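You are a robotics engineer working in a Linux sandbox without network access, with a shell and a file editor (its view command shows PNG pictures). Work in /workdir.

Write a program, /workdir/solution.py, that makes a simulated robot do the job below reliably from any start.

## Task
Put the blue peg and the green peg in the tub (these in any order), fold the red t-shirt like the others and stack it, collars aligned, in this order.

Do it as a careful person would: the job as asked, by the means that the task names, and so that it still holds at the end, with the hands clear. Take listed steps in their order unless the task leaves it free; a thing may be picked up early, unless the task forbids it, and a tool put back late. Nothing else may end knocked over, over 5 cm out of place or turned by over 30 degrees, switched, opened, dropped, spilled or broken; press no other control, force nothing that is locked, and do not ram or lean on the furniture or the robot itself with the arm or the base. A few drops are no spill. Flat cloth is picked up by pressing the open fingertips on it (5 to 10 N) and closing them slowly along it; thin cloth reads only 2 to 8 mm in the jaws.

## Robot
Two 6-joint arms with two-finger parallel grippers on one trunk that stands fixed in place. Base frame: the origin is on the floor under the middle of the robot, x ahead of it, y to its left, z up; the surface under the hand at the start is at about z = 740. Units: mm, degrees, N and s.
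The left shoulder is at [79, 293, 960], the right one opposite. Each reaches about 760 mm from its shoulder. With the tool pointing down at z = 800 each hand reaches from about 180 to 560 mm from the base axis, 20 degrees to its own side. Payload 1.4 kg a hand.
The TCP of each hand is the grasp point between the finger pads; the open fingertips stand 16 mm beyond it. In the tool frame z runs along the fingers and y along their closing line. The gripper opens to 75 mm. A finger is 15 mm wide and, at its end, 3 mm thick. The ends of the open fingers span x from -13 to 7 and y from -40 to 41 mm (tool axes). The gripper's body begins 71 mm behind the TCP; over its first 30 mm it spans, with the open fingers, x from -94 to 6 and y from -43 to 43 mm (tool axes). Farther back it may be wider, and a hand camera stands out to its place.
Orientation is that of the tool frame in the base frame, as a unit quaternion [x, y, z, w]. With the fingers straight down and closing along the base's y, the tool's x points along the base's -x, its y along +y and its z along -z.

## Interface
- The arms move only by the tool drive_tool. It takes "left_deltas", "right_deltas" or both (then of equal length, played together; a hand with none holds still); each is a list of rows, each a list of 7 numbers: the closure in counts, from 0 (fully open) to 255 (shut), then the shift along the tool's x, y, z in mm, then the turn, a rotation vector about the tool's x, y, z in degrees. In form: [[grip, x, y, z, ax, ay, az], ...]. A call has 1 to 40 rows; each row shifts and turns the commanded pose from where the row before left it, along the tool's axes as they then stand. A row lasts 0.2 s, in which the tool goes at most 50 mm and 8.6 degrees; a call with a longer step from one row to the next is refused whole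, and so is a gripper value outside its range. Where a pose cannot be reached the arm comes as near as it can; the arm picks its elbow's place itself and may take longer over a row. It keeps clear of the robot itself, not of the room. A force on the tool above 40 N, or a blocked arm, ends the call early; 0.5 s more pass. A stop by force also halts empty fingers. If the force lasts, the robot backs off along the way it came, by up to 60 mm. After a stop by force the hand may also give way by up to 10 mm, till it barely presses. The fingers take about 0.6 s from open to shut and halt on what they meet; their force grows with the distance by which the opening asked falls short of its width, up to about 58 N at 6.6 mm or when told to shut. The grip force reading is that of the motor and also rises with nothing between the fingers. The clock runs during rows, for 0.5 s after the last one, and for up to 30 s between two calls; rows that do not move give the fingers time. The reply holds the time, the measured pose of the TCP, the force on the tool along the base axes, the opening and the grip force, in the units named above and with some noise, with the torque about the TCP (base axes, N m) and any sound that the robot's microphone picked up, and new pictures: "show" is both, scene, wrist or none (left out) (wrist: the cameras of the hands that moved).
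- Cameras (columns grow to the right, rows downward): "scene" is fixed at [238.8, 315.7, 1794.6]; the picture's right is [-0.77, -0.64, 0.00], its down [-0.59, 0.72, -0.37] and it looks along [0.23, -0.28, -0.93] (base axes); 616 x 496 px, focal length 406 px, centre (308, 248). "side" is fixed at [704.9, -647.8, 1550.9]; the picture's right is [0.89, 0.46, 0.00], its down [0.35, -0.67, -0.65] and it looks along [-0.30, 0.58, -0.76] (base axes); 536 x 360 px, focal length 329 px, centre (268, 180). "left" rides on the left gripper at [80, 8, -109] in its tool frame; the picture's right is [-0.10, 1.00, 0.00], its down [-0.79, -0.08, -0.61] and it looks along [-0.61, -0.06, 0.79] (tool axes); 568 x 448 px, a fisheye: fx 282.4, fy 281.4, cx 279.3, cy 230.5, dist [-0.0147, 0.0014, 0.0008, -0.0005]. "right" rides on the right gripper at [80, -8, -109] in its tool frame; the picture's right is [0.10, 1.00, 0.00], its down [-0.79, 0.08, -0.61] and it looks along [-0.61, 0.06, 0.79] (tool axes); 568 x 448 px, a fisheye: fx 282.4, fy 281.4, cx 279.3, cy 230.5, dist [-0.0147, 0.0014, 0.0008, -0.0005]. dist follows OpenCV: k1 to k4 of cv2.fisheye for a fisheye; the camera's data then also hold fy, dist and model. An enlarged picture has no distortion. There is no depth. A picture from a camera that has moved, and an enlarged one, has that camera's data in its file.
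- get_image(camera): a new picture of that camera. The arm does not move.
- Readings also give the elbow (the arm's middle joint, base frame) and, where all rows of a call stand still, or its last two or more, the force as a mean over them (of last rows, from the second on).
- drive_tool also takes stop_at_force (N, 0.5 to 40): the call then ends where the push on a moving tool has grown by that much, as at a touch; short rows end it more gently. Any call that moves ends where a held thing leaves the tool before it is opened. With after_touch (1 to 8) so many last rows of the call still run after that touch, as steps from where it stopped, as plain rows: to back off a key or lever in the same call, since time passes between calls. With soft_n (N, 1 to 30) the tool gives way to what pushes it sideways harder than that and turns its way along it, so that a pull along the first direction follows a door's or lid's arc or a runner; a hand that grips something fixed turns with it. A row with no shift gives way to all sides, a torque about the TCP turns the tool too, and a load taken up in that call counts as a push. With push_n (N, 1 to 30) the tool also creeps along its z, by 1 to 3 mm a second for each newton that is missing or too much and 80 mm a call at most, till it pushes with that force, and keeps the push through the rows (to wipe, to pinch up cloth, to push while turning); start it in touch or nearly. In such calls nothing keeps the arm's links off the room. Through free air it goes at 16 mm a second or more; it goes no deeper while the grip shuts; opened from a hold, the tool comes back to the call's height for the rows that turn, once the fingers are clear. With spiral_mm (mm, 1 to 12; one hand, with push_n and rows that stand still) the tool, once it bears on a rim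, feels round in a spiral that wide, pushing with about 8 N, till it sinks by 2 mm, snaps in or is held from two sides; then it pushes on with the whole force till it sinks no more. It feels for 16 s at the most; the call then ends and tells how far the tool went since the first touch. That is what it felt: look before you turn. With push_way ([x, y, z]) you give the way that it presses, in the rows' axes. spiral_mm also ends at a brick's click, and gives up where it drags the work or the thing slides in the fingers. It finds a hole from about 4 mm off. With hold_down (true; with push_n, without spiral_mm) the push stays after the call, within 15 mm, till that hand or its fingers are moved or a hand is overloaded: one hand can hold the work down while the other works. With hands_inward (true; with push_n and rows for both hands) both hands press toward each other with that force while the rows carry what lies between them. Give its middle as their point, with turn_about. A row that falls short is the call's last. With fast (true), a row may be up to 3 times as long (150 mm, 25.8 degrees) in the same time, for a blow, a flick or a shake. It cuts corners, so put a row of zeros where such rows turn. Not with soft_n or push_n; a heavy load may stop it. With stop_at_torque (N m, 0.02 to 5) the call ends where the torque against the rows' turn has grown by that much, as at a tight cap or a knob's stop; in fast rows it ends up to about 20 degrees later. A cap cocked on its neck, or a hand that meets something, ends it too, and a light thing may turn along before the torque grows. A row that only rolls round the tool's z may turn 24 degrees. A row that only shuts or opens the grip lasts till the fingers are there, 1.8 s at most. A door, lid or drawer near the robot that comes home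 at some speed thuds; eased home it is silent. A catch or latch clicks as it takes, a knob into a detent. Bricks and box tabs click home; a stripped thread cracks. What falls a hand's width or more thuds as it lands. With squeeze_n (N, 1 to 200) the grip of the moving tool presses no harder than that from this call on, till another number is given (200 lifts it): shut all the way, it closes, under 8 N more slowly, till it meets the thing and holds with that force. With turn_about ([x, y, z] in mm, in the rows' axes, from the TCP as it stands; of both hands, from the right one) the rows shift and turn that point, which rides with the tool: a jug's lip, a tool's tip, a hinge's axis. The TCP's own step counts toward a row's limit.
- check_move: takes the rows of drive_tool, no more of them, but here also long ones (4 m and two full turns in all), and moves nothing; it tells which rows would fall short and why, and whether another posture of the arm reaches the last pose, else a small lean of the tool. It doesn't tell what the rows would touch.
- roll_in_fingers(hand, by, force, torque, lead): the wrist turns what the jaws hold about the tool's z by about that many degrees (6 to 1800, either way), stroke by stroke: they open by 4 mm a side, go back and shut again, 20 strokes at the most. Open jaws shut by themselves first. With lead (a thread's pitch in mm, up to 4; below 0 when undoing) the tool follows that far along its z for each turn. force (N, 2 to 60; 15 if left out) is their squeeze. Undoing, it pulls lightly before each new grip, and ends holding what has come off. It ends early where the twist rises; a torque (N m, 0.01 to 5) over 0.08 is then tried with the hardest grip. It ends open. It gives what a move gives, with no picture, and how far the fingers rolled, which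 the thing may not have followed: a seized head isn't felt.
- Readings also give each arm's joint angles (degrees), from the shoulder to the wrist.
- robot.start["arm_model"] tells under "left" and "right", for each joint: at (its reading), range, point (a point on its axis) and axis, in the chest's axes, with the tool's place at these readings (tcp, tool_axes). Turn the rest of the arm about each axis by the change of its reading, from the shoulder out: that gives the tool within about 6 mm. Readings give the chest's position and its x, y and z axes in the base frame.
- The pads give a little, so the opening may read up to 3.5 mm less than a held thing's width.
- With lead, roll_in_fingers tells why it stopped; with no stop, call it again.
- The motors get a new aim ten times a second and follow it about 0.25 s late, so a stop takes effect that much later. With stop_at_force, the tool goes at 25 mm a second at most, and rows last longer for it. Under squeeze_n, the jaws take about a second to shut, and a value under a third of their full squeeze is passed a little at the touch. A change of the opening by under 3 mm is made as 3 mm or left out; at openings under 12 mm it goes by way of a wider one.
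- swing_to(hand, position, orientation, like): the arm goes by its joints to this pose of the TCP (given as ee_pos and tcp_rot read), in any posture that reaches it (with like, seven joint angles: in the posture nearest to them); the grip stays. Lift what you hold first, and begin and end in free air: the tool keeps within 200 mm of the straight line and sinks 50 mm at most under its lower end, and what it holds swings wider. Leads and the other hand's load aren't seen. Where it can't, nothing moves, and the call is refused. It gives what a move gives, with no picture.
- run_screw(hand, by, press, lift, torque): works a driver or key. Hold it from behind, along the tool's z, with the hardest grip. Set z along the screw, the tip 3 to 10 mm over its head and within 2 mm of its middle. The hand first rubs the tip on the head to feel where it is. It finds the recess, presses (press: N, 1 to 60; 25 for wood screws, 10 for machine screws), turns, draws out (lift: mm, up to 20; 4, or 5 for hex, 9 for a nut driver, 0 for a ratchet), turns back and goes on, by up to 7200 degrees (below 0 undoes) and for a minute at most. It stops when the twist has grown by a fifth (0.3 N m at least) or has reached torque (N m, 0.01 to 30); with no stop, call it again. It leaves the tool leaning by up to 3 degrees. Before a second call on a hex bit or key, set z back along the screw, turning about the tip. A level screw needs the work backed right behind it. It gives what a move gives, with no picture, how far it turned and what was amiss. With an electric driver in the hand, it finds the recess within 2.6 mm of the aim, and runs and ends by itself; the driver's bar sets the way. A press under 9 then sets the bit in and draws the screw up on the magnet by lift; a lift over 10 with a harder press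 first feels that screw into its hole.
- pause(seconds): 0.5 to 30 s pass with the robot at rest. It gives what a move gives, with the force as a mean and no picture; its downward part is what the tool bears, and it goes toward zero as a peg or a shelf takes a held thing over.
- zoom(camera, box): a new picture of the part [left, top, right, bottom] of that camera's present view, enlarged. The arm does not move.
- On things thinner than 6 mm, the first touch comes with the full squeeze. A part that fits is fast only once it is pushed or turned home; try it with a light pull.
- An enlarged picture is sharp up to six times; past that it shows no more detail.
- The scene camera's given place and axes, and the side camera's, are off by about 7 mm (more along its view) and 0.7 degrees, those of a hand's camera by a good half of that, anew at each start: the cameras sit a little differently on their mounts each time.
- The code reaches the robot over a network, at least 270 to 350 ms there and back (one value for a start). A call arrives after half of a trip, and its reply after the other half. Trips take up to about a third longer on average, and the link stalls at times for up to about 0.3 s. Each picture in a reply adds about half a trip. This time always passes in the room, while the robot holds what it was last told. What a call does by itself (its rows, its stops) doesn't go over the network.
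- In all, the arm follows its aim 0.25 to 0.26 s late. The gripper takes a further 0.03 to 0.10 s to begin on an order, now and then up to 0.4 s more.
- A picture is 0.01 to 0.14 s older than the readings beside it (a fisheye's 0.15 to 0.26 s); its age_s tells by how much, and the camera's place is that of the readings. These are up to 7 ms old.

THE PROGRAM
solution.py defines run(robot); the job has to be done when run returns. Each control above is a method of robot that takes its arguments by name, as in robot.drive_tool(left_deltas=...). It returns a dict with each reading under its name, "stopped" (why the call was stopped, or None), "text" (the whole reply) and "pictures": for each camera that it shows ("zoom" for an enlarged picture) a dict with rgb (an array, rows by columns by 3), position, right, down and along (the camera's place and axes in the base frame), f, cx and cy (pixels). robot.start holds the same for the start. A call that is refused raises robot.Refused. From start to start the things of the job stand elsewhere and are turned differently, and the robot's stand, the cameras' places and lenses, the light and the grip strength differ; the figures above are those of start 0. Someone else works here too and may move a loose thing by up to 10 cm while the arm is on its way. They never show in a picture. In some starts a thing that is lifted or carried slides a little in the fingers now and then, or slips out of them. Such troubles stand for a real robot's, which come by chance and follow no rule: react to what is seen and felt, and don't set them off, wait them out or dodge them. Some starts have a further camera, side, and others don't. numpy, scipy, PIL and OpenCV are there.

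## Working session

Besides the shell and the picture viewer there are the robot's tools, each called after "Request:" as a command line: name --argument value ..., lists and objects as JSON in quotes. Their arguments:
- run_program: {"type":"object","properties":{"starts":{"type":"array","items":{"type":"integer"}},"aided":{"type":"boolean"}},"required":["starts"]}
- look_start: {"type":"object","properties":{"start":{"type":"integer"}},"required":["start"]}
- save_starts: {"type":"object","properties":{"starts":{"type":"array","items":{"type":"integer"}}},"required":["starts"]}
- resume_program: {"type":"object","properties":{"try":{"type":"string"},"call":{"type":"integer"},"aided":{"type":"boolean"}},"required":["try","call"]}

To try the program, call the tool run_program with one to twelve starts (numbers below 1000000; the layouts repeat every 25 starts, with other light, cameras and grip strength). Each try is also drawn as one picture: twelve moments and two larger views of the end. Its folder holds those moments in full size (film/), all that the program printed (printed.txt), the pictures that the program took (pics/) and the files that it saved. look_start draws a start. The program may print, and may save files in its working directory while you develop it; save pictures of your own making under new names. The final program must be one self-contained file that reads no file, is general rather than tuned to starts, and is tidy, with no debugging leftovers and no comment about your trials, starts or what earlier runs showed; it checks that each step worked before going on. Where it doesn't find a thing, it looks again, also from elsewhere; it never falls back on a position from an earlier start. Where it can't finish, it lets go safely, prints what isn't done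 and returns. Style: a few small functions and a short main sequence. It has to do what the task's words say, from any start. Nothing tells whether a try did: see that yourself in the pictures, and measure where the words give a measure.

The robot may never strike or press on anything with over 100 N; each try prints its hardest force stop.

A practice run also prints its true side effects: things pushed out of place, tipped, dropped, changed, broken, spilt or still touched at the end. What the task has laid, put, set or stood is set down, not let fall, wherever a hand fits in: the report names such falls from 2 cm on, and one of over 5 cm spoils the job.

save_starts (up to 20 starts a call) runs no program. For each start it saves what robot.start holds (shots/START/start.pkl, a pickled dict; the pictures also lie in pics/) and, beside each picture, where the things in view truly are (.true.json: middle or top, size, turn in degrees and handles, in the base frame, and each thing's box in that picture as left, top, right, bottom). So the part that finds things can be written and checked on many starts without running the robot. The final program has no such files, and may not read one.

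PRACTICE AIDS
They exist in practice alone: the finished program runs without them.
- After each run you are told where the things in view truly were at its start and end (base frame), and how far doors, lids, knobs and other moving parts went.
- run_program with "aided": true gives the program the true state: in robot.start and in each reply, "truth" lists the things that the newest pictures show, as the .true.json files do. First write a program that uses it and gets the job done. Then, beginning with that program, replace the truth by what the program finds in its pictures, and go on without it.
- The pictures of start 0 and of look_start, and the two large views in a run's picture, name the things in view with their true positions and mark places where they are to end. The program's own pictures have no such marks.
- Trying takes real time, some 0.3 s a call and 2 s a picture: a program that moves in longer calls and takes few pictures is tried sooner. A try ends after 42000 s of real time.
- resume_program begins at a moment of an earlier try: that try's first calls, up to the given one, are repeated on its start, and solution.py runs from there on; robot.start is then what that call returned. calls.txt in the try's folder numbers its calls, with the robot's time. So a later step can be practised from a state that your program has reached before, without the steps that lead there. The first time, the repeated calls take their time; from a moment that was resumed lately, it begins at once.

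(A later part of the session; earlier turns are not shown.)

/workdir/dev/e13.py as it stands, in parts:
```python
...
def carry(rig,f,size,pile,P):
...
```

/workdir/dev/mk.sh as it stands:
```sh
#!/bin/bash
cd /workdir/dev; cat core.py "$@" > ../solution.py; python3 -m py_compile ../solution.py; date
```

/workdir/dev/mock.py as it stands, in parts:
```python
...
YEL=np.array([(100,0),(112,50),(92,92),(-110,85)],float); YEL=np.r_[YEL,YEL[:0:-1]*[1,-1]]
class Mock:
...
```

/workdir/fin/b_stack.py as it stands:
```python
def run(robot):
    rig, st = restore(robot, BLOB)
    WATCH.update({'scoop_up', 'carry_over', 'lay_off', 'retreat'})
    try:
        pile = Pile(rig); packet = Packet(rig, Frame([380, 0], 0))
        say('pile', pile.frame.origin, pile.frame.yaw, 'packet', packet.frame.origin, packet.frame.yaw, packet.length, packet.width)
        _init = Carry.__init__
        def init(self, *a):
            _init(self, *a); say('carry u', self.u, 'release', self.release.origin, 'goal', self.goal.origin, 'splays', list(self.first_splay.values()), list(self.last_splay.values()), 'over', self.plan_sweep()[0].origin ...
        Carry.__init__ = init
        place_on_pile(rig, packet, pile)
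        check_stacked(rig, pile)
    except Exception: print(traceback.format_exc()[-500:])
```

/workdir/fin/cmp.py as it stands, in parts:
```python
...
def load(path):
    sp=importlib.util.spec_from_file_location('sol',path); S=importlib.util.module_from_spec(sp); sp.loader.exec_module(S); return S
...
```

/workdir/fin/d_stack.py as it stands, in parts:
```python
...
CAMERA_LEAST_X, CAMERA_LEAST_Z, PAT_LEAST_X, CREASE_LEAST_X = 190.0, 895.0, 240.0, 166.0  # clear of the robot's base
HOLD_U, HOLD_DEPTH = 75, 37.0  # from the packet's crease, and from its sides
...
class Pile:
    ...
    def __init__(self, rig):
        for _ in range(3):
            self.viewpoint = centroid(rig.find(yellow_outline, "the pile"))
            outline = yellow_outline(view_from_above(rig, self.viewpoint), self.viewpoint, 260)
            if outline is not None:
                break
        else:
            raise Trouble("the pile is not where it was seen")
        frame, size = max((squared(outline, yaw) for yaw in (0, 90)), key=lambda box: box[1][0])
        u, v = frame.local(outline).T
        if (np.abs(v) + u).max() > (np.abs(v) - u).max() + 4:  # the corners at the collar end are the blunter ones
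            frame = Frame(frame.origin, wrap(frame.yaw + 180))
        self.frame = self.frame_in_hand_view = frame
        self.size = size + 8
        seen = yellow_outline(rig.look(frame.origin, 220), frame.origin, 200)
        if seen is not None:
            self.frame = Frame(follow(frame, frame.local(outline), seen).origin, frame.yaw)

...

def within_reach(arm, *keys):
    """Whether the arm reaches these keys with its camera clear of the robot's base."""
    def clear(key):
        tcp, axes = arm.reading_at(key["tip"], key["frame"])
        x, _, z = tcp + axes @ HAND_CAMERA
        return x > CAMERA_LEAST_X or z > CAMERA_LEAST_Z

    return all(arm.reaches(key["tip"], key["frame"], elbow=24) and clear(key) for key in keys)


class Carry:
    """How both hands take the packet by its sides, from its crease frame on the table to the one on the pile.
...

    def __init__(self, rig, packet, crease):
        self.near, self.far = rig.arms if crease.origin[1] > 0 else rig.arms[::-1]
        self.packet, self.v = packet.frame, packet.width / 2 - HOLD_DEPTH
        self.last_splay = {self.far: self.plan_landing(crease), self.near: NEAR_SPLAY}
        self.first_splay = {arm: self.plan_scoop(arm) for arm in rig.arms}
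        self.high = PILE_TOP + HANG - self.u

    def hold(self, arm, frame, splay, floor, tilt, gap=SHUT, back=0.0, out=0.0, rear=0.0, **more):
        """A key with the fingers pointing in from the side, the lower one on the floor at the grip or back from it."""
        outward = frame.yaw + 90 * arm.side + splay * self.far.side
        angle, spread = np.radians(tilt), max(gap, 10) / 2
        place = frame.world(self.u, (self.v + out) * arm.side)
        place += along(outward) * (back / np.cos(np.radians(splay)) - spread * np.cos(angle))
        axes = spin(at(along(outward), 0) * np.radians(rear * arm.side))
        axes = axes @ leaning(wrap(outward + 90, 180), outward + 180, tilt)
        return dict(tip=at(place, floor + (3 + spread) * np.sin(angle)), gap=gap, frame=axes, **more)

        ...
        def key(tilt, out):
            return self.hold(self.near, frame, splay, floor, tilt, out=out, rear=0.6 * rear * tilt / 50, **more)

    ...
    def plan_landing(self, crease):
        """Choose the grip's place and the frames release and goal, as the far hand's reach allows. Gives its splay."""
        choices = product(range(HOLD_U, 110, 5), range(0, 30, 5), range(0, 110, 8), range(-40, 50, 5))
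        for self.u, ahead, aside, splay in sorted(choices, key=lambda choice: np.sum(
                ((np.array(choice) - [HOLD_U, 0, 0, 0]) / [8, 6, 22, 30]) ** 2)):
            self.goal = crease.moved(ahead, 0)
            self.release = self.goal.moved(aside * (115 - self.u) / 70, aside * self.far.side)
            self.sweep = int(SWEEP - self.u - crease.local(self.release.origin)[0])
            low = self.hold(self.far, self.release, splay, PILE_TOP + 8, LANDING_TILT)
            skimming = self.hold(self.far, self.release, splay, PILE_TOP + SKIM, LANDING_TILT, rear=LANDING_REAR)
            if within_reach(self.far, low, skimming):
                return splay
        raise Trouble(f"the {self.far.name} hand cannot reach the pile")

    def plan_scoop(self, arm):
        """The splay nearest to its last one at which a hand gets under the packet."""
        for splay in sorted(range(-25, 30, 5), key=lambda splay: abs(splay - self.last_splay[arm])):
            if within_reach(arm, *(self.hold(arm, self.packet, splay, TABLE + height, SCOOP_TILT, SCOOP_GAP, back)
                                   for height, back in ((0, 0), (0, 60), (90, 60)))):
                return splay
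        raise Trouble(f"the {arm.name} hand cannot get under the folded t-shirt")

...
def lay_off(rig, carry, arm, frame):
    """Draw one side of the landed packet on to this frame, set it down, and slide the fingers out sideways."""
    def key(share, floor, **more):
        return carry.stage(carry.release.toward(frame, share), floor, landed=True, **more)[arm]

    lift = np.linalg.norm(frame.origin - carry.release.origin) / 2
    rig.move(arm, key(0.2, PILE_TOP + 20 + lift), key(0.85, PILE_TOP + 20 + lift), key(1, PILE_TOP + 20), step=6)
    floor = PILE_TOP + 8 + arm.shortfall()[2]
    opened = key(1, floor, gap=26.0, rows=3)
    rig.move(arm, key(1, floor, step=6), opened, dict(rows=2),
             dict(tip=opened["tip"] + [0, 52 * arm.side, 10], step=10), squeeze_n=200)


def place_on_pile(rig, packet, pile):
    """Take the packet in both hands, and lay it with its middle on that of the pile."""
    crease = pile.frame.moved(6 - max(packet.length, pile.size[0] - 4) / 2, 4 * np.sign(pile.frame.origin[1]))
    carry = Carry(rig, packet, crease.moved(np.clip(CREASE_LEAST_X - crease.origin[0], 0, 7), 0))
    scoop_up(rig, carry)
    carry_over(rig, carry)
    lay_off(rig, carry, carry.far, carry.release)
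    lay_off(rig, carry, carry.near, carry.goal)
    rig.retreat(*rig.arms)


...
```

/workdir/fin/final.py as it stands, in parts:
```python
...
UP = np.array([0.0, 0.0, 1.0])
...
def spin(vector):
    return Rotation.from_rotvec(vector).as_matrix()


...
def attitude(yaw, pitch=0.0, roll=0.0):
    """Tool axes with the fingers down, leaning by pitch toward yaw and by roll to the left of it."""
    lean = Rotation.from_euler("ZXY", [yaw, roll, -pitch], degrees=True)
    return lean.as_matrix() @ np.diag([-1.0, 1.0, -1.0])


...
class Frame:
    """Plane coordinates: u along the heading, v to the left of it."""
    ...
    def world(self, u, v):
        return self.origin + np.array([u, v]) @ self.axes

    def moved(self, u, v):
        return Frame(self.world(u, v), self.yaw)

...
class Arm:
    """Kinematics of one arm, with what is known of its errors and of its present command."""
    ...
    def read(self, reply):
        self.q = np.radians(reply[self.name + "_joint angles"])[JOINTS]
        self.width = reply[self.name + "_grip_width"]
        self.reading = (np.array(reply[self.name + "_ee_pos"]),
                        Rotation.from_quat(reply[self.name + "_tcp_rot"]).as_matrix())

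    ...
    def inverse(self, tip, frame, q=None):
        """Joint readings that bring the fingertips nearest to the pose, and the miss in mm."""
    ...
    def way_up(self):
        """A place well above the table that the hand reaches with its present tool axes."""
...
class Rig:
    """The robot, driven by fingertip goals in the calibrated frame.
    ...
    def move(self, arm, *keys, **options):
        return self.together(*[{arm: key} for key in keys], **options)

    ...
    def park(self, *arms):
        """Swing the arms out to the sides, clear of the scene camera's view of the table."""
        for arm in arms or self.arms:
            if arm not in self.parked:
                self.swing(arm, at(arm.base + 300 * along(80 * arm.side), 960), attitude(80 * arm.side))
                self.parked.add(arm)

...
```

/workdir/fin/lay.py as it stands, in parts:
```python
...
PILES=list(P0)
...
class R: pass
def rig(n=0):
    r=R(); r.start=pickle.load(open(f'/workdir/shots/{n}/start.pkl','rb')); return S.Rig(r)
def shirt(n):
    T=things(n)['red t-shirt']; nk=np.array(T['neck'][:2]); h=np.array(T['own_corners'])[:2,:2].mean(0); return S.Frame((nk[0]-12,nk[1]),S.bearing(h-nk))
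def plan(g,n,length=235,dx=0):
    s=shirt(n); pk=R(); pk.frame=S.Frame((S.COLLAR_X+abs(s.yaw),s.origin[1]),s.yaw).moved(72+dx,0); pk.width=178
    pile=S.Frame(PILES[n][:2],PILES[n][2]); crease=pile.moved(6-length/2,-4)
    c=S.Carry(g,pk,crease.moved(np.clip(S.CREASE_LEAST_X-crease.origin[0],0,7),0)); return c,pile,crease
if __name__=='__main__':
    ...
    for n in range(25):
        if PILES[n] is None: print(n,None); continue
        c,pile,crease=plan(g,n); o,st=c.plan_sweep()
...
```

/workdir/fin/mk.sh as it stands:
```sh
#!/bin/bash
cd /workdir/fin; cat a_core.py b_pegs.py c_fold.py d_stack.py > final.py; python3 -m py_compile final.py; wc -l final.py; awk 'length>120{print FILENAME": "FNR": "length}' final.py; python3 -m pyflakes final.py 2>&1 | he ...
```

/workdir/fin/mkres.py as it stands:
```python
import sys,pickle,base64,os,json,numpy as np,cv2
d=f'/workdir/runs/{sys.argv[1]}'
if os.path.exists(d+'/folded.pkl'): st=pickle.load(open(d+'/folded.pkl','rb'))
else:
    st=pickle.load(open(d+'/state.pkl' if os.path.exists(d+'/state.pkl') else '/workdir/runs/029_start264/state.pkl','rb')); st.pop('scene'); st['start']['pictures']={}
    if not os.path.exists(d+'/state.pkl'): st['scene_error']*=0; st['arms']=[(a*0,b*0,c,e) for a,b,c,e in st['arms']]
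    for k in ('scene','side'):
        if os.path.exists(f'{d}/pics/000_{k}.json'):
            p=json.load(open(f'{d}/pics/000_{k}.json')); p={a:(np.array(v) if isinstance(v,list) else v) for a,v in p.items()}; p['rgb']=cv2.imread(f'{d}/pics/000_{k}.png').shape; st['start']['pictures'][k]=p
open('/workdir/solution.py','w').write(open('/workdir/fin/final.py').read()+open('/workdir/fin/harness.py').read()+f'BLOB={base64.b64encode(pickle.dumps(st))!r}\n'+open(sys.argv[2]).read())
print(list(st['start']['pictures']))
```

```bash
cd /workdir/fin; cp final.py ../solution.py; cat ../runs/032_start274/log.txt | cut -c1-330
```

```text
 355.5 view_from_above r goal [ 287. -326.  990.] off [-1.  1.  0.] rot [ 0. -0. -0.] F [ 4. -1.  2.] w 75.0 q [-17.  -7. 105.  82.  90.  73.] 
pile [ 287. -328.] -5.290188671596624 packet [281. 122.] -5.32254552153757 228.4983208076567 172.8967087864013
splays [-5, -25]
 368.4 run l goal [370. 214. 856.] off [ 0.  0. -0.] rot [ 0. -0.  0.] F [-5. -2.  1.] w 49.0 q [-10.  51.  87.  81.  31. -43.] 
 368.4 run r goal [323.  16. 856.] off [ 0. -0.  1.] rot [0. 0. 0.] F [ 1. -1.  4.] w 49.6 q [ 35.  23. 154. -60.  67.  79.] 
left 10 -15 False [ -7.  75.  62.  88.  36. -52.] [  1.  67.  79.  71.  31. -41.] [354. 348. 811.] [332. 289. 812.] every row is in reach
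left 10 0 True [-11.  62.  90.  61.  29. -36.] [ -2.  56. 101.  40.  25. -18.] [306. 335. 812.] [301. 274. 812.] every row is in reach
left 10 15 True [-15.  50. 115.  28.  25. -14.] [ -4.  47. 123.  -2.  25.  13.] [264. 315. 812.] [274. 252. 812.] every row is in reach
left 0 -15 False [ -7.  73.  67.  86.  36. -52.] [  1.  65.  83.  69.  31. -41.] [343. 349. 812.] [322. 290. 812.] every row is in reach
left 0 0 True [-12.  61.  93.  60.  29. -37.] [ -3.  55. 104.  39.  25. -19.] [296. 336. 812.] [291. 275. 812.] every row is in reach
left 0 15 True [-16.  50. 117.  28.  25. -15.] [ -5.  46. 126.  -3.  24.  12.] [254. 316. 812.] [264. 253. 812.] every row is in reach
left -10 -15 False [ -8.  71.  72.  84.  36. -53.] [  1.  64.  86.  67.  31. -41.] [334. 350. 812.] [312. 290. 812.] every row is in reach
left -10 0 True [-12.  59.  96.  59.  29. -38.] [ -3.  54. 107.  37.  25. -19.] [286. 337. 812.] [281. 276. 812.] every row is in reach
left -10 15 True [-17.  49. 119.  28.  25. -17.] [ -5.  45. 128.  -4.  24.  11.] [244. 317. 812.] [254. 254. 812.] every row is in reach
left -20 -15 False [ -8.  69.  76.  82.  37. -53.] [  0.  62.  90.  65.  31. -42.] [324. 351. 812.] [302. 291. 812.] every row is in reach
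left -20 0 True [-13.  58.  99.  58.  30. -39.] [ -3.  53. 109.  36.  25. -20.] [276. 338. 812.] [271. 277. 812.] every row is in reach
left -20 15 True [-17.  48. 121.  28.  25. -18.] [ -5.  45. 130.  -5.  24.  11.] [234. 317. 812.] [244. 255. 812.] every row is in reach
left -30 -15 False [ -8.  68.  80.  80.  37. -53.] [  0.  61.  93.  63.  31. -42.] [314. 352. 812.] [292. 292. 812.] every row is in reach
left -30 0 True [-13.  57. 101.  57.  30. -40.] [ -3.  52. 112.  35.  25. -20.] [266. 339. 812.] [261. 278. 812.] every row is in reach
left -30 15 True [-18.  48. 123.  28.  25. -20.] [ -6.  44. 133.  -6.  24.  10.] [224. 318. 812.] [234. 256. 812.] every row is in reach
right 10 -25 True [ 33.  53. 147. -83.  66.  79.] [ 39.  53. 133. -70.  71.  81.] [206. -43. 812.] [240.  15. 812.] every row is in reach
right 10 -15 True [ 28.  51. 140. -70.  53.  70.] [ 35.  54. 128. -63.  59.  74.] [228. -64. 812.] [250.  -5. 812.] every row is in reach
right 10 -5 True [ 25.  51. 131. -54.  42.  60.] [ 33.  54. 121. -52.  48.  66.] [253. -83. 812.] [264. -23. 812.] every row is in reach
right 0 -25 False [ 35.  53. 148. -85.  67.  79.] [ 40.  53. 134. -72.  72.  82.] [196. -42. 812.] [230.  16. 812.] every row is in reach
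right 0 -15 True [ 29.  51. 142. -73.  54.  71.] [ 36.  53. 130. -65.  60.  75.] [218. -63. 812.] [240.  -4. 812.] every row is in reach
right 0 -5 True [ 26.  50. 133. -56.  43.  61.] [ 34.  54. 123. -54.  49.  67.] [243. -82. 812.] [254. -22. 812.] every row is in reach
right -10 -25 False [ 36.  54. 150. -88.  69.  80.] [ 41.  53. 136. -74.  73.  82.] [186. -41. 812.] [220.  17. 812.] right hand would fall short: row 2, 3, 4 (row 2: the arm would meet the robot's body; short by 62.0 mm and 0.0 degrees; another posture of the arm reaches the last pose)
right -10 -15 True [ 31.  51. 143. -75.  55.  72.] [ 37.  53. 131. -67.  61.  76.] [208. -62. 812.] [230.  -3. 812.] every row is in reach
right -10 -5 True [ 27.  50. 135. -59.  43.  62.] [ 35.  53. 125. -56.  50.  68.] [233. -82. 812.] [244. -21. 812.] every row is in reach
right -20 -25 False [ 38.  54. 152. -88.  70.  81.] [ 42.  53. 138. -76.  74.  83.] [174. -41. 810.] [210.  18. 812.] right hand would fall short: row 2, 3, 4 (row 2: the arm would meet the robot's body; short by 71.0 mm and 2.0 degrees; another posture of the arm reaches the last pose)
right -20 -15 True [ 32.  52. 145. -77.  56.  72.] [ 39.  53. 133. -68.  62.  76.] [198. -61. 812.] [220.  -2. 812.] every row is in reach
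right -20 -5 True [ 28.  50. 137. -61.  44.  63.] [ 36.  53. 127. -58.  51.  69.] [223. -81. 812.] [234. -20. 812.] every row is in reach
right -30 -25 False [ 39.  55. 153. -88.  72.  81.] [ 44.  53. 139. -77.  76.  83.] [162. -42. 807.] [200.  19. 812.] right hand would fall short: row 2, 3, 4 (row 2: the arm would meet the robot's body; short by 79.0 mm and 3.0 degrees; another posture of the arm reaches the last pose)
right -30 -15 False [ 33.  52. 147. -80.  57.  73.] [ 40.  53. 135. -70.  63.  77.] [188. -60. 812.] [210.  -1. 812.] right hand would fall short: row 2 (row 2: the arm would meet the robot's body; short by 37.0 mm and 0.0 degrees; another posture of the arm reaches the last pose)
right -30 -5 True [ 29.  50. 139. -64.  45.  63.] [ 37.  53. 129. -60.  52.  69.] [213. -80. 812.] [224. -19. 812.] every row is in reach
 382.4 scoop_up l goal [370. 214. 856.] off [ 1. -0.  0.] rot [ 0. -0.  0.] F [-5. -2.  1.] w 49.0 q [-10.  51.  86.  81.  31. -43.] 
 382.4 scoop_up r goal [323.  16. 856.] off [-0. -0.  0.] rot [0. 0. 0.] F [1. 0. 2.] w 49.6 q [ 35.  23. 154. -60.  67.  80.] 
 384.7 touch_down l goal [370. 214. 766.] off [2. 1. 5.] rot [-0. -0. -0.] F [-4.  1.  9.] w 48.5 q [-10.  63.  85.  70.  31. -42.] 
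 384.7 touch_down r goal [323.  16. 766.] off [-10.   9.  24.] rot [-2.  6. 12.] F [ 2. -7. 21.] w 49.6 q [ 34.  50. 149. -85.  61.  92.] 
 388.9 scoop_up l goal [359. 154. 772.] off [-2.  1.  0.] rot [-0. -0. -1.] F [ 2.  3. -3.] w 49.0 q [ -2.  56.  98.  51.  27. -27.] 
 388.9 scoop_up r goal [357.  75. 777.] off [ 2. -0.  4.] rot [-1. -0.  0.] F [-2. -2.  2.] w 49.6 q [ 40.  49. 136. -70.  72.  82.] 
 391.9 scoop_up l goal [360. 162. 754.] off [-0. -3.  5.] rot [ 1. -0. -0.] F [-4. -3.  4.] w 7.0 q [ -2.  60.  95.  53.  26. -30.] 
 391.9 scoop_up r goal [352.  68. 758.] off [3. 3. 6.] rot [-1. -0.  0.] F [-1. -1.  4.] w 0.0 q [ 40.  53. 136. -74.  72.  82.] 
```

```bash
cd /workdir/fin; python3 - <<'E'
d=open('d_stack.py').read()
d=d.replace('''def within_reach(arm, *keys):
    """Whether the arm reaches these keys with its camera clear of the robot's base."""''','''def within_reach(arm, *keys, room=0.0):
    """Whether the arm reaches these keys with its camera clear of the robot's base, with so much room to spare."""''')
d=d.replace("return x > CAMERA_LEAST_X or z > CAMERA_LEAST_Z","return x > CAMERA_LEAST_X + room or z > CAMERA_LEAST_Z + room")
d=d.replace("def __init__(self, rig, packet, crease):","def __init__(self, rig, packet, crease, room):")
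d=d.replace("self.plan_scoop(arm) for","self.plan_scoop(arm, room) for").replace("def plan_scoop(self, arm):","def plan_scoop(self, arm, room):")
d=d.replace("for height, back in ((0, 0), (0, 60), (90, 60)))):","for height, back in ((0, 0), (0, 60), (90, 60))), room=room):")
d=d.replace('''             dict(tip=opened["tip"] + [0, 52 * arm.side, 10], step=10), squeeze_n=200)
''','''             dict(tip=opened["tip"] + [0, 52 * arm.side, 10], step=10),
             dict(tip=opened["tip"] + [0, 75 * arm.side, 22], step=12), squeeze_n=200)
''')
d=d.replace("def place_on_pile(rig, packet, pile):","def place_on_pile(rig, packet, pile, room):")
d=d.replace("crease.origin[0], 0, 7), 0))","crease.origin[0], 0, 7), 0), room)")
d=d.replace('''    lay_off(rig, carry, carry.near, carry.goal)
''','''    lay_off(rig, carry, carry.near, carry.goal)
    rig.move(carry.near, dict(tip=carry.near.goal["tip"] + 65 * UP, frame=attitude(pile.frame.yaw), step=20))
''')
d=d.replace('''    for _ in range(3):
        pile, packet = Pile''','''    for room in (20, 30, 40):
        pile, packet = Pile''').replace("place_on_pile(rig, packet, pile)\n","place_on_pile(rig, packet, pile, room)\n")
open('d_stack.py','w').write(d)
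E
./mk.sh; sed -i 's/crease.origin\[0\],0,7),0)); return/crease.origin[0],0,7),0),room); return/; s/def plan(g,n,length=235,dx=0)/def plan(g,n,length=235,dx=0,room=20)/' lay.py
cat > stk.py <<'E'
import os,sys,traceback,numpy as np
from cmp import load,Mock,YEL
import lay
np.set_printoptions(precision=0,suppress=True,linewidth=200)
for n in range(25):
  for dx,room in ((-10,20),(0,20),(10,20),(0,40)):
    S=load('/workdir/fin/final.py'); S.FRICTION_LAG*=0; S.LAG_PER_REACH*=0; S.STEADY_SAG*=0; S.STIFFNESS*=1e6
    s=lay.shirt(n); m=Mock(S,n,s,S.Frame(lay.PILES[n][:2],lay.PILES[n][2])); rig=S.Rig(m); rig.park()
    pk=lay.R(); pk.frame=S.Frame((S.COLLAR_X+abs(s.yaw),s.origin[1]),s.yaw).moved(72+dx,0); pk.width=178; pk.length=235
    pl=lay.R(); pl.frame=m.pile; pl.size=np.array([227,189]); info=[]
    I=S.Carry.__init__
    def init(self,*a): I(self,*a); info.append((list(self.first_splay.values()),list(self.last_splay.values())))
    S.Carry.__init__=init
    worst=[0]; inv=S.Arm.inverse; C=S.Arm.commands
    def commands(self,goals):
        q=self.q
        for g in goals:
            q,miss=self.inverse(g['tip'],g['frame'],q)
            if miss>worst[0]: worst[:]=[round(miss,1),self.name,[f.name for f in traceback.extract_stack()][-4:-2]]
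        return C(self,goals)
    S.Arm.commands=commands
    try: S.place_on_pile(rig,pk,pl,room)
    except Exception as e: print('FAIL',n,e)
    print(n if dx==-10 else '',*info,worst if worst[0]>1 else '',m.warn or '',end=' ')
  print()
E
python3 stk.py
```

```text
1344 final.py
python3.13: No module named pyflakes
0 ([0, -20], [0, -25]) [np.float64(14.7), 'right', ['lay_off', 'move']]   ([0, -20], [0, -25]) [np.float64(14.7), 'right', ['lay_off', 'move']]   ([0, -25], [0, -25]) [np.float64(14.7), 'right', ['lay_off', 'move']]   ([0, -15], [0, -25]) [np.float64(14.7), 'right', ['lay_off', 'move']]  
1 ([-10, -25], [-10, -25])    ([-10, -25], [-10, -25])    ([-10, -25], [-10, -25])    ([-10, -20], [-10, -25])   
2 ([-10, -25], [-10, -25])    ([-10, -25], [-10, -25])    ([-10, -25], [-10, -25])    ([-10, -25], [-10, -25])   
3 ([-5, -25], [-5, -25]) [np.float64(11.3), 'right', ['lay_off', 'move']]   ([-5, -25], [-5, -25]) [np.float64(11.3), 'right', ['lay_off', 'move']]   ([-5, -25], [-5, -25]) [np.float64(11.3), 'right', ['lay_off', 'move']]   ([-5, -20], [-5, -25]) [np.float64(11.3), 'right', ['lay_off', 'move']]  
4 ([-20, -25], [-25, -25])    ([-20, -25], [-25, -25])    ([-15, -25], [-25, -25])    ([-20, -25], [-25, -25])   
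5 ([-10, -25], [-10, -25])    ([-10, -25], [-10, -25])    ([-10, -25], [-10, -25])    ([-10, -20], [-10, -25])   
6 ([15, -20], [35, -25])    ([20, -25], [35, -25])    ([25, -25], [35, -25])    ([15, -15], [35, -25])   
7 ([0, -20], [0, -25])    ([0, -25], [0, -25])    ([0, -25], [0, -25])    ([0, -20], [0, -25])   
FAIL 8 the right hand cannot reach [ 274. -573.  822.]
8 ([-20, -25], [-20, -25]) [np.float64(19.3), 'right', ['lay_off', 'move']]  FAIL 8 the right hand cannot reach [ 274. -573.  822.]
 ([-20, -25], [-20, -25]) [np.float64(19.3), 'right', ['lay_off', 'move']]  FAIL 8 the right hand cannot reach [ 274. -573.  822.]
 ([-20, -25], [-20, -25]) [np.float64(19.3), 'right', ['lay_off', 'move']]  FAIL 8 the right hand cannot reach [ 274. -573.  822.]
 ([-20, -20], [-20, -25]) [np.float64(19.3), 'right', ['lay_off', 'move']]  
9 ([5, -15], [5, -25])    ([5, -20], [5, -25])    ([5, -25], [5, -25])    ([5, -15], [5, -25])   
FAIL 10 the right hand cannot reach [ 314. -555.  823.]
10 ([0, -25], [0, -25]) [np.float64(32.5), 'right', ['lay_off', 'move']]  FAIL 10 the right hand cannot reach [ 314. -555.  823.]
 ([0, -25], [0, -25]) [np.float64(32.5), 'right', ['lay_off', 'move']]  FAIL 10 the right hand cannot reach [ 314. -555.  823.]
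 ([0, -25], [0, -25]) [np.float64(32.5), 'right', ['lay_off', 'move']]  FAIL 10 the right hand cannot reach [ 314. -555.  823.]
 ([0, -25], [0, -25]) [np.float64(32.5), 'right', ['lay_off', 'move']]  
11 ([-5, -25], [-5, -25]) [np.float64(13.6), 'right', ['lay_off', 'move']]   ([-5, -25], [-5, -25]) [np.float64(13.6), 'right', ['lay_off', 'move']]   ([-5, -25], [-5, -25]) [np.float64(13.6), 'right', ['lay_off', 'move']]   ([-5, -20], [-5, -25]) [np.float64(13.6), 'right', ['lay_off', 'move']]  
12 ([-25, -20], [-30, -25]) [np.float64(14.1), 'right', ['lay_off', 'move']]   ([-25, -25], [-30, -25]) [np.float64(14.1), 'right', ['lay_off', 'move']]   ([-25, -25], [-30, -25]) [np.float64(14.1), 'right', ['lay_off', 'move']]   ([-25, -15], [-30, -25]) [np.float64(14.1), 'right', ['lay_off', 'move']]  
FAIL 13 the right hand cannot reach [ 308. -526.  823.]
13 ([-10, -25], [-10, -25]) [np.float64(19.7), 'right', ['lay_off', 'move']]  FAIL 13 the right hand cannot reach [ 308. -526.  823.]
 ([-10, -25], [-10, -25]) [np.float64(19.7), 'right', ['lay_off', 'move']]  FAIL 13 the right hand cannot reach [ 308. -526.  823.]
 ([-10, -25], [-10, -25]) [np.float64(19.7), 'right', ['lay_off', 'move']]  FAIL 13 the right hand cannot reach [ 308. -526.  823.]
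 ([-10, -20], [-10, -25]) [np.float64(19.7), 'right', ['lay_off', 'move']]  
14 ([0, -25], [0, -25])    ([0, -25], [0, -25])    ([0, -25], [0, -25])    ([0, -25], [0, -25])   
15 ([20, -20], [30, -25])    ([20, -25], [30, -25])    ([25, -25], [30, -25])    ([15, -15], [30, -25])   
FAIL 16 the right hand cannot reach [ 317. -585.  820.]
16 ([-5, -25], [-5, -25]) [np.float64(26.8), 'right', ['lay_off', 'move']]  FAIL 16 the right hand cannot reach [ 317. -585.  820.]
 ([-5, -25], [-5, -25]) [np.float64(26.8), 'right', ['lay_off', 'move']]  FAIL 16 the right hand cannot reach [ 317. -585.  820.]
 ([-5, -25], [-5, -25]) [np.float64(26.8), 'right', ['lay_off', 'move']]  FAIL 16 the right hand cannot reach [ 317. -585.  820.]
 ([-5, -25], [-5, -25]) [np.float64(26.8), 'right', ['lay_off', 'move']]  
17 ([0, -25], [0, -25]) [np.float64(6.3), 'right', ['place_on_pile', 'carry_over']]   ([0, -25], [0, -25]) [np.float64(6.3), 'right', ['place_on_pile', 'carry_over']]   ([0, -25], [0, -25]) [np.float64(6.3), 'right', ['place_on_pile', 'carry_over']]   ([0, -20], [0, -25]) [np.float64(6.3), 'right', ['place_on_pile', 'carry_over']]  
18 ([5, -25], [5, -25])    ([5, -25], [5, -25])    ([5, -25], [5, -25])    ([5, -20], [5, -25])   
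19 ([-20, -25], [-20, -25]) [np.float64(6.1), 'right', ['lay_off', 'move']]   ([-20, -25], [-20, -25]) [np.float64(6.1), 'right', ['lay_off', 'move']]   ([-20, -25], [-20, -25]) [np.float64(6.1), 'right', ['lay_off', 'move']]   ([-20, -25], [-20, -25]) [np.float64(6.1), 'right', ['lay_off', 'move']]  
20 ([-10, -25], [-10, -25])    ([-10, -25], [-10, -25])    ([-10, -25], [-10, -25])    ([-10, -25], [-10, -25])   
21 ([0, -20], [0, -25])    ([0, -25], [0, -25])    ([0, -25], [0, -25])    ([0, -20], [0, -25])   
22 ([0, -25], [0, -25])    ([0, -25], [0, -25])    ([0, -25], [0, -25])    ([0, -25], [0, -25])   
23 ([5, -25], [5, -25])    ([5, -25], [5, -25])    ([5, -25], [5, -25])    ([5, -25], [5, -25])   
24 ([0, -20], [0, -25])    ([0, -20], [0, -25])    ([0, -25], [0, -25])    ([0, -15], [0, -25])   
```

```bash
cd /workdir/fin; python3 - <<'E'
d=open('d_stack.py').read()
d=d.replace('''    rig.move(arm, key(1, floor, step=6), opened, dict(rows=2),
             dict(tip=opened["tip"] + [0, 52 * arm.side, 10], step=10),
             dict(tip=opened["tip"] + [0, 75 * arm.side, 22], step=12), squeeze_n=200)
''','''    steeper = spin([np.radians(25 if arm is carry.near else 0) * arm.side, 0, 0]) @ opened["frame"]
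    rig.move(arm, key(1, floor, step=6), opened, dict(rows=2),
             dict(tip=opened["tip"] + [0, 52 * arm.side, 10], step=10),
             dict(tip=opened["tip"] + [0, 76 * arm.side, 20], frame=steeper, step=12), squeeze_n=200)
''')
d=d.replace('''    rig.move(carry.near, dict(tip=carry.near.goal["tip"] + 65 * UP, frame=attitude(pile.frame.yaw), step=20))
''','')
open('d_stack.py','w').write(d)
s=open('stk.py').read()
s=s.replace("((-10,20),(0,20),(10,20),(0,40))","((0,20),)").replace("print(n if dx==-10 else '',","print(n,").replace("    try: S.place_on_pile","    W=S.Arm.way_up\n    def way_up(self): p=W(self); info.append(p-self.goal['tip']); return p\n    S.Arm.way_up=way_up\n    try: S.place_on_pile")
open('stk.py','w').write(s)
E
./mk.sh 2>&1 | head -1; python3 stk.py
```

```text
1344 final.py
0 ([0, -20], [0, -25]) [ 0.  0. 60.] [ 0.  0. 63.]   
1 ([-10, -25], [-10, -25]) [ 0.  0. 60.] [ 0.  0. 65.]   
2 ([-10, -25], [-10, -25]) [ 0.  0. 60.] [ 0.  0. 65.]   
3 ([-5, -25], [-5, -25]) [ 0.  0. 60.] [ 0.  0. 65.]   
4 ([-20, -25], [-25, -25]) [ 0.  0. 60.] [ 0.  0. 65.]   
5 ([-10, -25], [-10, -25]) [ 0.  0. 60.] [ 0.  0. 65.]   
6 ([20, -25], [35, -25]) [ 0.  0. 60.] [ 0.  0. 65.]   
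7 ([0, -25], [0, -25]) [ 0.  0. 60.] [ 0.  0. 65.]   
8 ([-20, -25], [-20, -25]) [ 0.  0. 60.] [ 0.  0. 65.]   
9 ([5, -20], [5, -25]) [ 0.  0. 60.] [ 0.  0. 65.]   
10 ([0, -25], [0, -25]) [ 0.  0. 60.] [ 0.  0. 64.]   
11 ([-5, -25], [-5, -25]) [ 0.  0. 60.] [ 0.  0. 63.]   
12 ([-25, -25], [-30, -25]) [ 0.  0. 60.] [ 0.  0. 68.]   
13 ([-10, -25], [-10, -25]) [ 0.  0. 60.] [ 0.  0. 64.]   
14 ([0, -25], [0, -25]) [ 0.  0. 60.] [ 0.  0. 65.]   
15 ([20, -25], [30, -25]) [ 0.  0. 60.] [ 0.  0. 65.]   
16 ([-5, -25], [-5, -25]) [ 0.  0. 60.] [ 0.  0. 67.]   
17 ([0, -25], [0, -25]) [ 0.  0. 60.] [ 0.  0. 63.] [np.float64(6.3), 'right', ['place_on_pile', 'carry_over']]  
18 ([5, -25], [5, -25]) [ 0.  0. 60.] [ 0.  0. 65.]   
19 ([-20, -25], [-20, -25]) [ 0.  0. 60.] [ 0.  0. 66.]   
20 ([-10, -25], [-10, -25]) [ 0.  0. 60.] [ 0.  0. 65.]   
21 ([0, -25], [0, -25]) [ 0.  0. 60.] [ 0.  0. 63.]   
22 ([0, -25], [0, -25]) [ 0.  0. 60.] [ 0.  0. 63.]   
23 ([5, -25], [5, -25]) [ 0.  0. 60.] [ 0.  0. 65.]   
24 ([0, -20], [0, -25]) [ 0.  0. 60.] [ 0.  0. 65.]   
```

```bash
cd /workdir/fin; sed -i 's/place_on_pile(rig, packet, pile)/place_on_pile(rig, packet, pile, 20)/' b_stack.py; python3 mkres.py 029_start258 b_stack.py; python3 -m py_compile ../solution.py
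```

```text
['scene', 'side']
```

Request:
resume_program --try "029_start258" --call 138

```text
start 258: the program ran to its end; ended at 394 s after 45 calls; force stops 0; side effects: none; picture: runs/033_start258/film.png
truly, at the start (base frame, mm): blue peg middle [493.0, 428.0, 747.0], turned 6.0 degrees; peg tub top [552.0, -446.0, 744.0], turned -110.0 degrees; green peg middle [461.0, 305.0, 747.0], turned -68.0 degrees; red t-shirt middle [426.0, -4.0, 742.0], its own corners (two of the hem, then the upper outer ends) [[647.0, 176.0, 742.0], [667.0, -156.0, 742.0], [327.0, -263.0, 743.0], [296.0, 240.0, 743.0]], the middle of its top edge [223.0, -17.0, 742.0], 100% lying open; folded yellow t-shirt middle [291.0, -449.0, 771.0], turned -78.0 degrees; folded blue t-shirt middle [305.0, -448.0, 750.0], turned -80.0 degrees
truly, at the end (base frame, mm): blue peg middle [556.0, -457.0, 751.0], turned -96.0 degrees; peg tub top [552.0, -446.0, 744.0], turned -110.0 degrees; green peg middle [555.0, -451.0, 766.0], turned -97.0 degrees; red t-shirt middle [292.0, -445.0, 799.0], its own corners (two of the hem, then the upper outer ends) [[338.0, -401.0, 790.0], [405.0, -414.0, 792.0], [293.0, -412.0, 819.0], [301.0, -353.0, 814.0]], the middle of its top edge [394.0, -436.0, 799.0], 25% lying open; white test lead middle [262.0, -664.0, 743.0]; folded yellow t-shirt middle [291.0, -449.0, 771.0], turned -77.0 degrees; folded blue t-shirt middle [305.0, -448.0, 750.0], turned -80.0 degrees; red test lead middle [262.0, -766.0, 743.0]; white test plug middle [380.0, -640.0, 746.0], turned -90.0 degrees; white test plug middle [380.0, -688.0, 746.0], turned -90.0 degrees; brass contact rail middle [385.0, 777.0, 755.0], turned -90.0 degrees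; red test plug middle [380.0, -742.0, 746.0], turned -90.0 degrees; red test plug middle [380.0, -790.0, 746.0], turned -90.0 degrees; brown test plug middle [381.0, -844.0, 746.0], turned -90.0 degrees
overhang at the crease, right, collar and left edges (mm): [-19.   1.  15.  -0.]
```

```bash
cd /workdir/fin; cp final.py ../solution.py; cat ../runs/033_start258/log.txt | cut -c1-110; python3 - <<'E'
import glob,cv2,numpy as np
ims=[]
for cam,ks in (('scene',(0,1,2,3,4,6,8,9)),('side',(2,3,4,9))):
  for k in ks:
    f=glob.glob(f'/workdir/runs/033_start258/w{k:02d}_{cam}_*.png')[0]; im=cv2.resize(cv2.imread(f),(400,322),interpolation=cv2.INTER_AREA); cv2.putText(im,f.split('/')[-1][:-4],(3,14),0,.5,(255,255,255),1); ims.append(im)
cv2.imwrite('/workdir/m0.png',np.vstack([np.hstack(ims[i:i+4]) for i in range(0,12,4)]))
E
```

```text
 324.5 view_from_above r goal [ 286. -446.  990.] off [-0.  3.  2.] rot [-0.  0. -0.] F [ 0. -0. -4.] w 74.4 q
pile [ 282. -454.] 13.498607401731583 packet [302.   5.] -2.867248914310103 231.69774406368873 170.64426193133
carry u 75 release [ 187. -448.] goal [ 177. -483.] splays [-20, -25] [-25, -25] over [ 270. -428.]
 336.3 scoop_up l goal [400. 100. 856.] off [ 1.  5. -4.] rot [-1.  0. -0.] F [-8. -0.  1.] w 49.7 q [  8.  61
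 336.3 scoop_up r goal [348. -98. 856.] off [-10.  -3. -12.] rot [3. 1. 2.] F [ 1. -1.  3.] w 50.4 q [  8.  18
 339.6 touch_down l goal [400. 100. 766.] off [ 3.  0. -2.] rot [-0. -0.  1.] F [-9.  2.  8.] w 49.2 q [  8.  
 339.6 touch_down r goal [348. -98. 766.] off [-3. -0. -3.] rot [1. 0. 1.] F [-2. -3.  9.] w 50.2 q [  8.  48.
 343.5 scoop_up l goal [375.  40. 765.] off [4. 4. 3.] rot [-0. -1. -1.] F [ 7.  2. -0.] w 49.7 q [ 16.  65.  
 343.5 scoop_up r goal [379. -38. 764.] off [ 3. -2.  5.] rot [-1. -0.  0.] F [-3. -2.  3.] w 50.4 q [ 18.  50
 347.1 scoop_up l goal [378.  47. 747.] off [ 3. -3.  6.] rot [ 1. -0.  1.] F [-5. -1.  4.] w 9.4 q [ 16.  68.
 347.1 scoop_up r goal [375. -46. 746.] off [7. 4. 9.] rot [-2. -0. -3.] F [0. 0. 4.] w 12.5 q [ 18.  55. 140.
 355.7 carry_over r goal [ 355. -449.  939.] off [2. 6. 2.] rot [-2. -0.  0.] F [-6.  5. -2.] w 5.5 q [-31.  3
 355.7 carry_over l goal [ 332. -364.  945.] off [-5. -0. -2.] rot [-0.  1.  1.] F [-7.  9.  1.] w 7.9 q [ 56.
 362.1 carry_over r goal [ 271. -471.  809.] off [-3.  7.  2.] rot [-1.  1.  1.] F [ 4. -4. -2.] w 5.5 q [-50.
 362.1 carry_over l goal [ 248. -385.  812.] off [ 3. -1.  8.] rot [ 1.  0. -0.] F [  5. -10.  -3.] w 7.9 q [ 
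 364.8 lay_off l goal [ 248. -385.  810.] off [ 3. -2.  6.] rot [ 1. -0. -0.] F [  6. -11.  -3.] w 7.9 q [ 63.
 370.4 lay_off l goal [ 248. -311.  819.] off [-4.  1. -7.] rot [-0.  0. -0.] F [ 2. -6. -5.] w 26.4 q [ 60.  
 375.0 lay_off r goal [ 261. -507.  807.] off [1. 2. 1.] rot [-0. -0. -0.] F [-2.  5.  1.] w 5.5 q [-55.  44. 
 380.7 lay_off r goal [ 262. -577.  819.] off [-3.  4.  2.] rot [-1. -0.  1.] F [ 3. -5.  0.] w 25.9 q [-56.  
 382.9 retreat l goal [ 248. -311.  885.] off [-0. -2. 15.] rot [ 2. -0.  2.] F [ 2. -4. -1.] w 26.4 q [ 60.  
 382.9 retreat r goal [ 262. -577.  885.] off [  4. -10.   2.] rot [ 1. -2.  0.] F [-1. -0. -2.] w 25.9 q [-56
 392.5 view_from_above r goal [ 286. -446.  990.] off [1. 4. 1.] rot [-0.  1. -0.] F [ 0.  1. -3.] w 74.9 q [-
```

View /workdir/m0.png

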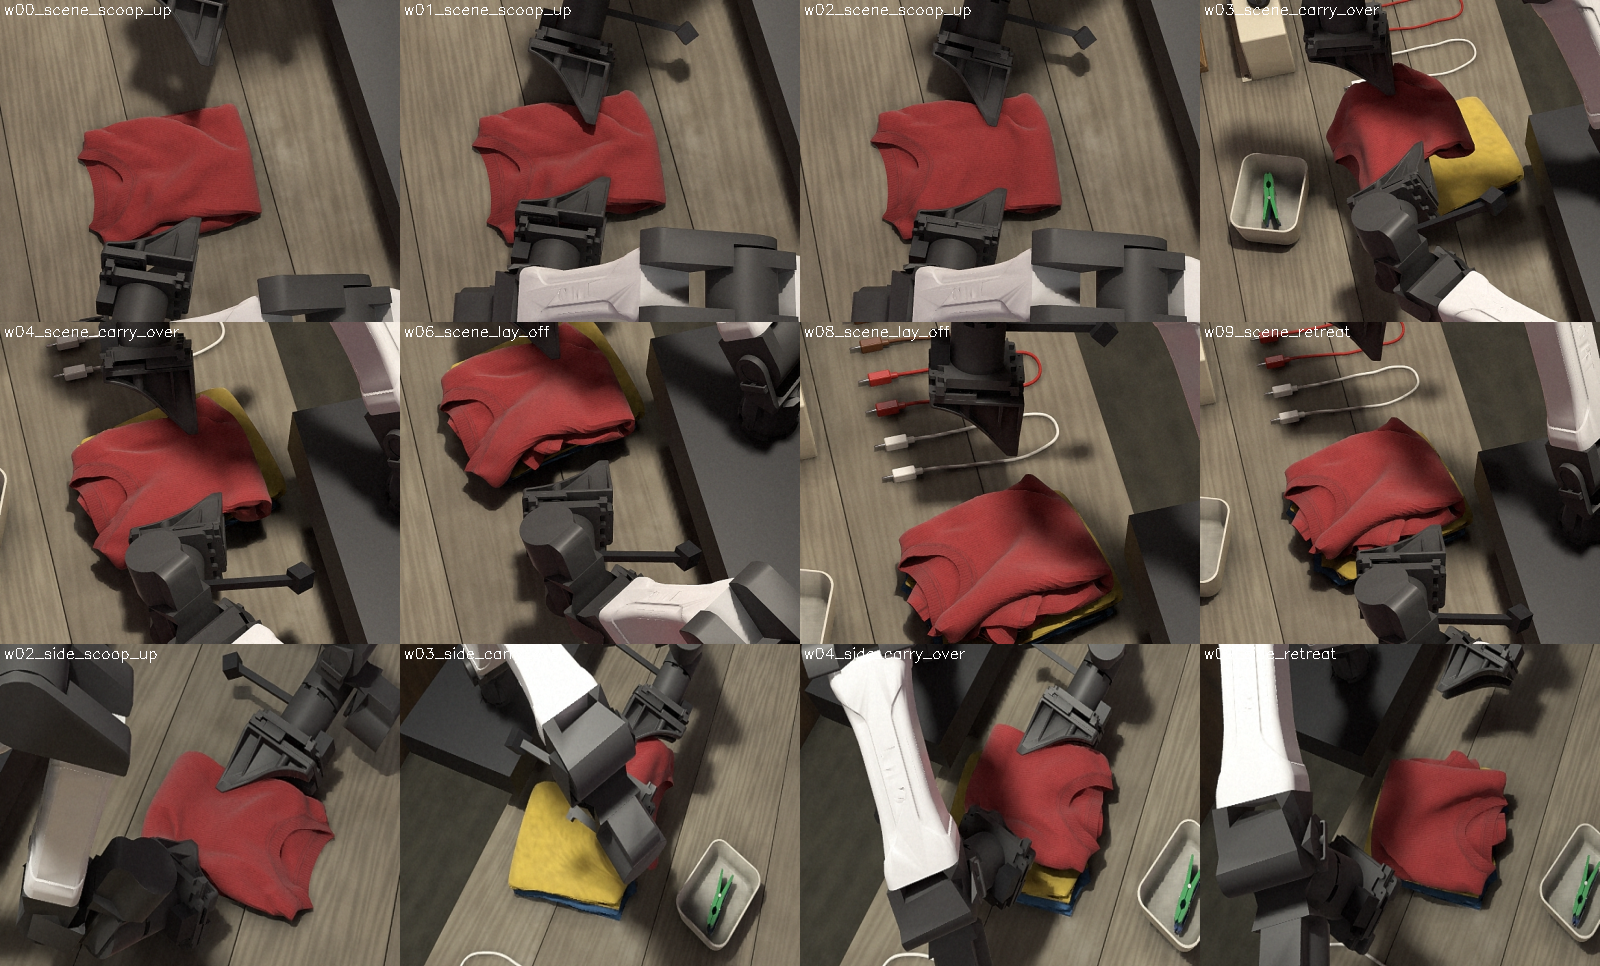

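```bash
cd /workdir/fin; python3 - <<'E'
d=open('d_stack.py').read()
d=d.replace("self.packet, self.v = packet.frame, packet.width / 2 - HOLD_DEPTH","self.packet, self.half = packet.frame, packet.width / 2\n        self.depth = dict.fromkeys(rig.arms, HOLD_DEPTH)")
d=d.replace("frame.world(self.u, (self.v + out) * arm.side)","frame.world(self.u, (self.half - self.depth[arm] + out) * arm.side)")
old=d[d.index('        """Choose the grip\'s place'):d.index("            self.sweep = int")]
new='''        """Choose the grips and the frames release and goal, as the far hand's reach allows. Gives its splay.

        What its reach falls short is made up by a small offset, then by a shallower grip, then by the draw.
        """
        choices = product(range(HOLD_U, 110, 5), range(0, 30, 5), range(0, 120, 6), range(-40, 50, 5))
        for self.u, ahead, short, splay in sorted(choices, key=lambda choice: np.sum(
                ((np.array(choice) - [HOLD_U, 0, 0, 0]) / [8, 6, 22, 30]) ** 2)):
            offset, shallower, draw = np.clip([short, short - 10, short - 18], 0, [10, 8, short])
            self.depth[self.far] = HOLD_DEPTH - shallower
            self.goal = crease.moved(ahead, offset * self.far.side)
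            self.release = self.goal.moved(draw * (115 - self.u) / 70, draw * self.far.side)
'''
d=d.replace(old,new)
open('d_stack.py','w').write(d)
E
./mk.sh 2>&1 | head -1; python3 lay.py | awk '$0!~/release \[ ?0\. +-?0\.\]/' ; python3 stk.py | awk '{ $1=$1 }1' | grep -v "\] \[ 0. 0. 6[0-9].\]$"; sed -n '/^class Carry/,/^def check_packet_held/p' d_stack.py | head -70
```

```text
1350 final.py
1 (276, -421, -1) u 75 goal [2. 6.] release [2. 6.] over [107.   6.] 1 splay [-15, -25] [-15, -25] packet [283. -44.] 4
5 (272, -333, -2) u 75 goal [ 6. -0.] release [ 6. -0.] over [111.   0.] 0 splay [-15, -25] [-15, -25] packet [283.  93.] 4
6 (347, -464, -20) u 75 goal [-0. 10.] release [-0. 10.] over [105.  80.] 1 splay [20, -25] [30, -25] packet [280.  18.] 1
8 (291, -449, 12) u 75 goal [ 0. 10.] release [ 7. 22.] over [105.  22.] 0.5 splay [-25, -25] [-25, -25] packet [282. -13.] 4
12 (290, -488, 23) u 85 goal [ 5. 10.] release [26. 58.] over [95. 58.] 0.5 splay [-25, -25] [-35, -25] packet [280. -74.] 1
15 (341.0, -475.0, -13.0) u 75 goal [-0. 10.] release [-0. 10.] over [105.  60.] 1 splay [20, -25] [25, -25] packet [280. -47.] 1
16 (337.0, -460.0, 14.0) u 75 goal [-0.  6.] release [-0.  6.] over [105.   6.] 0.5 splay [-5, -25] [-5, -25] packet [286. -83.] 7
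19 (299.0, -457.0, 17.0) u 80 goal [ 5. 10.] release [11. 22.] over [100.  22.] 0.5 splay [-25, -25] [-25, -25] packet [286. -86.] 8
17 ([0, -25], [0, -25]) [ 0. 0. 60.] [ 0. 0. 63.] [np.float64(6.3), 'right', ['place_on_pile', 'carry_over']]
class Carry:
    """How both hands take the packet by its sides, from its crease frame on the table to the one on the pile.

    The hand far from the pile lets go at the frame release, and the near hand draws the packet on to goal.
    A hand's splay is its turn from square to the packet's side; rear lifts the hand's front edge.
    """

    def __init__(self, rig, packet, crease, room):
        self.near, self.far = rig.arms if crease.origin[1] > 0 else rig.arms[::-1]
        self.packet, self.half = packet.frame, packet.width / 2
        self.depth = dict.fromkeys(rig.arms, HOLD_DEPTH)
        self.last_splay = {self.far: self.plan_landing(crease), self.near: NEAR_SPLAY}
        self.first_splay = {arm: self.plan_scoop(arm, room) for arm in rig.arms}
        self.high = PILE_TOP + HANG - self.u

    def hold(self, arm, frame, splay, floor, tilt, gap=SHUT, back=0.0, out=0.0, rear=0.0, **more):
        """A key with the fingers pointing in from the side, the lower one on the floor at the grip or back from it."""
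        outward = frame.yaw + 90 * arm.side + splay * self.far.side
        angle, spread = np.radians(tilt), max(gap, 10) / 2
        place = frame.world(self.u, (self.half - self.depth[arm] + out) * arm.side)
        place += along(outward) * (back / np.cos(np.radians(splay)) - spread * np.cos(angle))
        axes = spin(at(along(outward), 0) * np.radians(rear * arm.side))
        axes = axes @ leaning(wrap(outward + 90, 180), outward + 180, tilt)
        return dict(tip=at(place, floor + (3 + spread) * np.sin(angle)), gap=gap, frame=axes, **more)

    def far_hold(self, frame, floor, share=1.0, stretch=0.0, **more):
        """The far hand's key, a share of the way from scooping to landing; stretched, it reaches farther."""
        splay = self.first_splay[self.far] * (1 - share) + self.last_splay[self.far] * share
        tilt = SCOOP_TILT * (1 - share) + LANDING_TILT * share
        return self.hold(self.far, frame, splay + 15 * stretch, floor, tilt + 10 * stretch, **more)

    def near_hold(self, frame, floor, share=1.0, rear=0.0, landed=False, **more):
        """The near hand's key, as flat as its reach allows; once landed, with room to draw out."""
        def key(tilt, out):
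            return self.hold(self.near, frame, splay, floor, tilt, out=out, rear=0.6 * rear * tilt / 50, **more)

        splay = self.first_splay[self.near] * (1 - share) + self.last_splay[self.near] * share
        outs = (-2, 53) if landed else (-4,)
        tilts = range(int(58 - 8 * share), 0, -3)
        return key(next((t for t in tilts if within_reach(self.near, *(key(t, out) for out in outs))), 0), outs[0])

    def stage(self, frame, floor, stretch=0.0, landed=False, **more):
        return {self.near: self.near_hold(frame, floor, landed=landed, **more),
                self.far: self.far_hold(frame, floor, stretch=stretch, **more)}

    def plan_landing(self, crease):
        """Choose the grips and the frames release and goal, as the far hand's reach allows. Gives its splay.

        What its reach falls short is made up by a small offset, then by a shallower grip, then by the draw.
        """
        choices = product(range(HOLD_U, 110, 5), range(0, 30, 5), range(0, 120, 6), range(-40, 50, 5))
        for self.u, ahead, short, splay in sorted(choices, key=lambda choice: np.sum(
                ((np.array(choice) - [HOLD_U, 0, 0, 0]) / [8, 6, 22, 30]) ** 2)):
            offset, shallower, draw = np.clip([short, short - 10, short - 18], 0, [10, 8, short])
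            self.depth[self.far] = HOLD_DEPTH - shallower
            self.goal = crease.moved(ahead, offset * self.far.side)
            self.release = self.goal.moved(draw * (115 - self.u) / 70, draw * self.far.side)
            self.sweep = int(SWEEP - self.u - crease.local(self.release.origin)[0])
            low = self.hold(self.far, self.release, splay, PILE_TOP + 8, LANDING_TILT)
            skimming = self.hold(self.far, self.release, splay, PILE_TOP + SKIM, LANDING_TILT, rear=LANDING_REAR)
            if within_reach(self.far, low, skimming):
                return splay
        raise Trouble(f"the {self.far.name} hand cannot reach the pile")

    def plan_scoop(self, arm, room):
        """The splay nearest to its last one at which a hand gets under the packet."""
        for splay in sorted(range(-25, 30, 5), key=lambda splay: abs(splay - self.last_splay[arm])):
            if within_reach(arm, *(self.hold(arm, self.packet, splay, TABLE + height, SCOOP_TILT, SCOOP_GAP, back)
                                   for height, back in ((0, 0), (0, 60), (90, 60))), room=room):
                return splay
```

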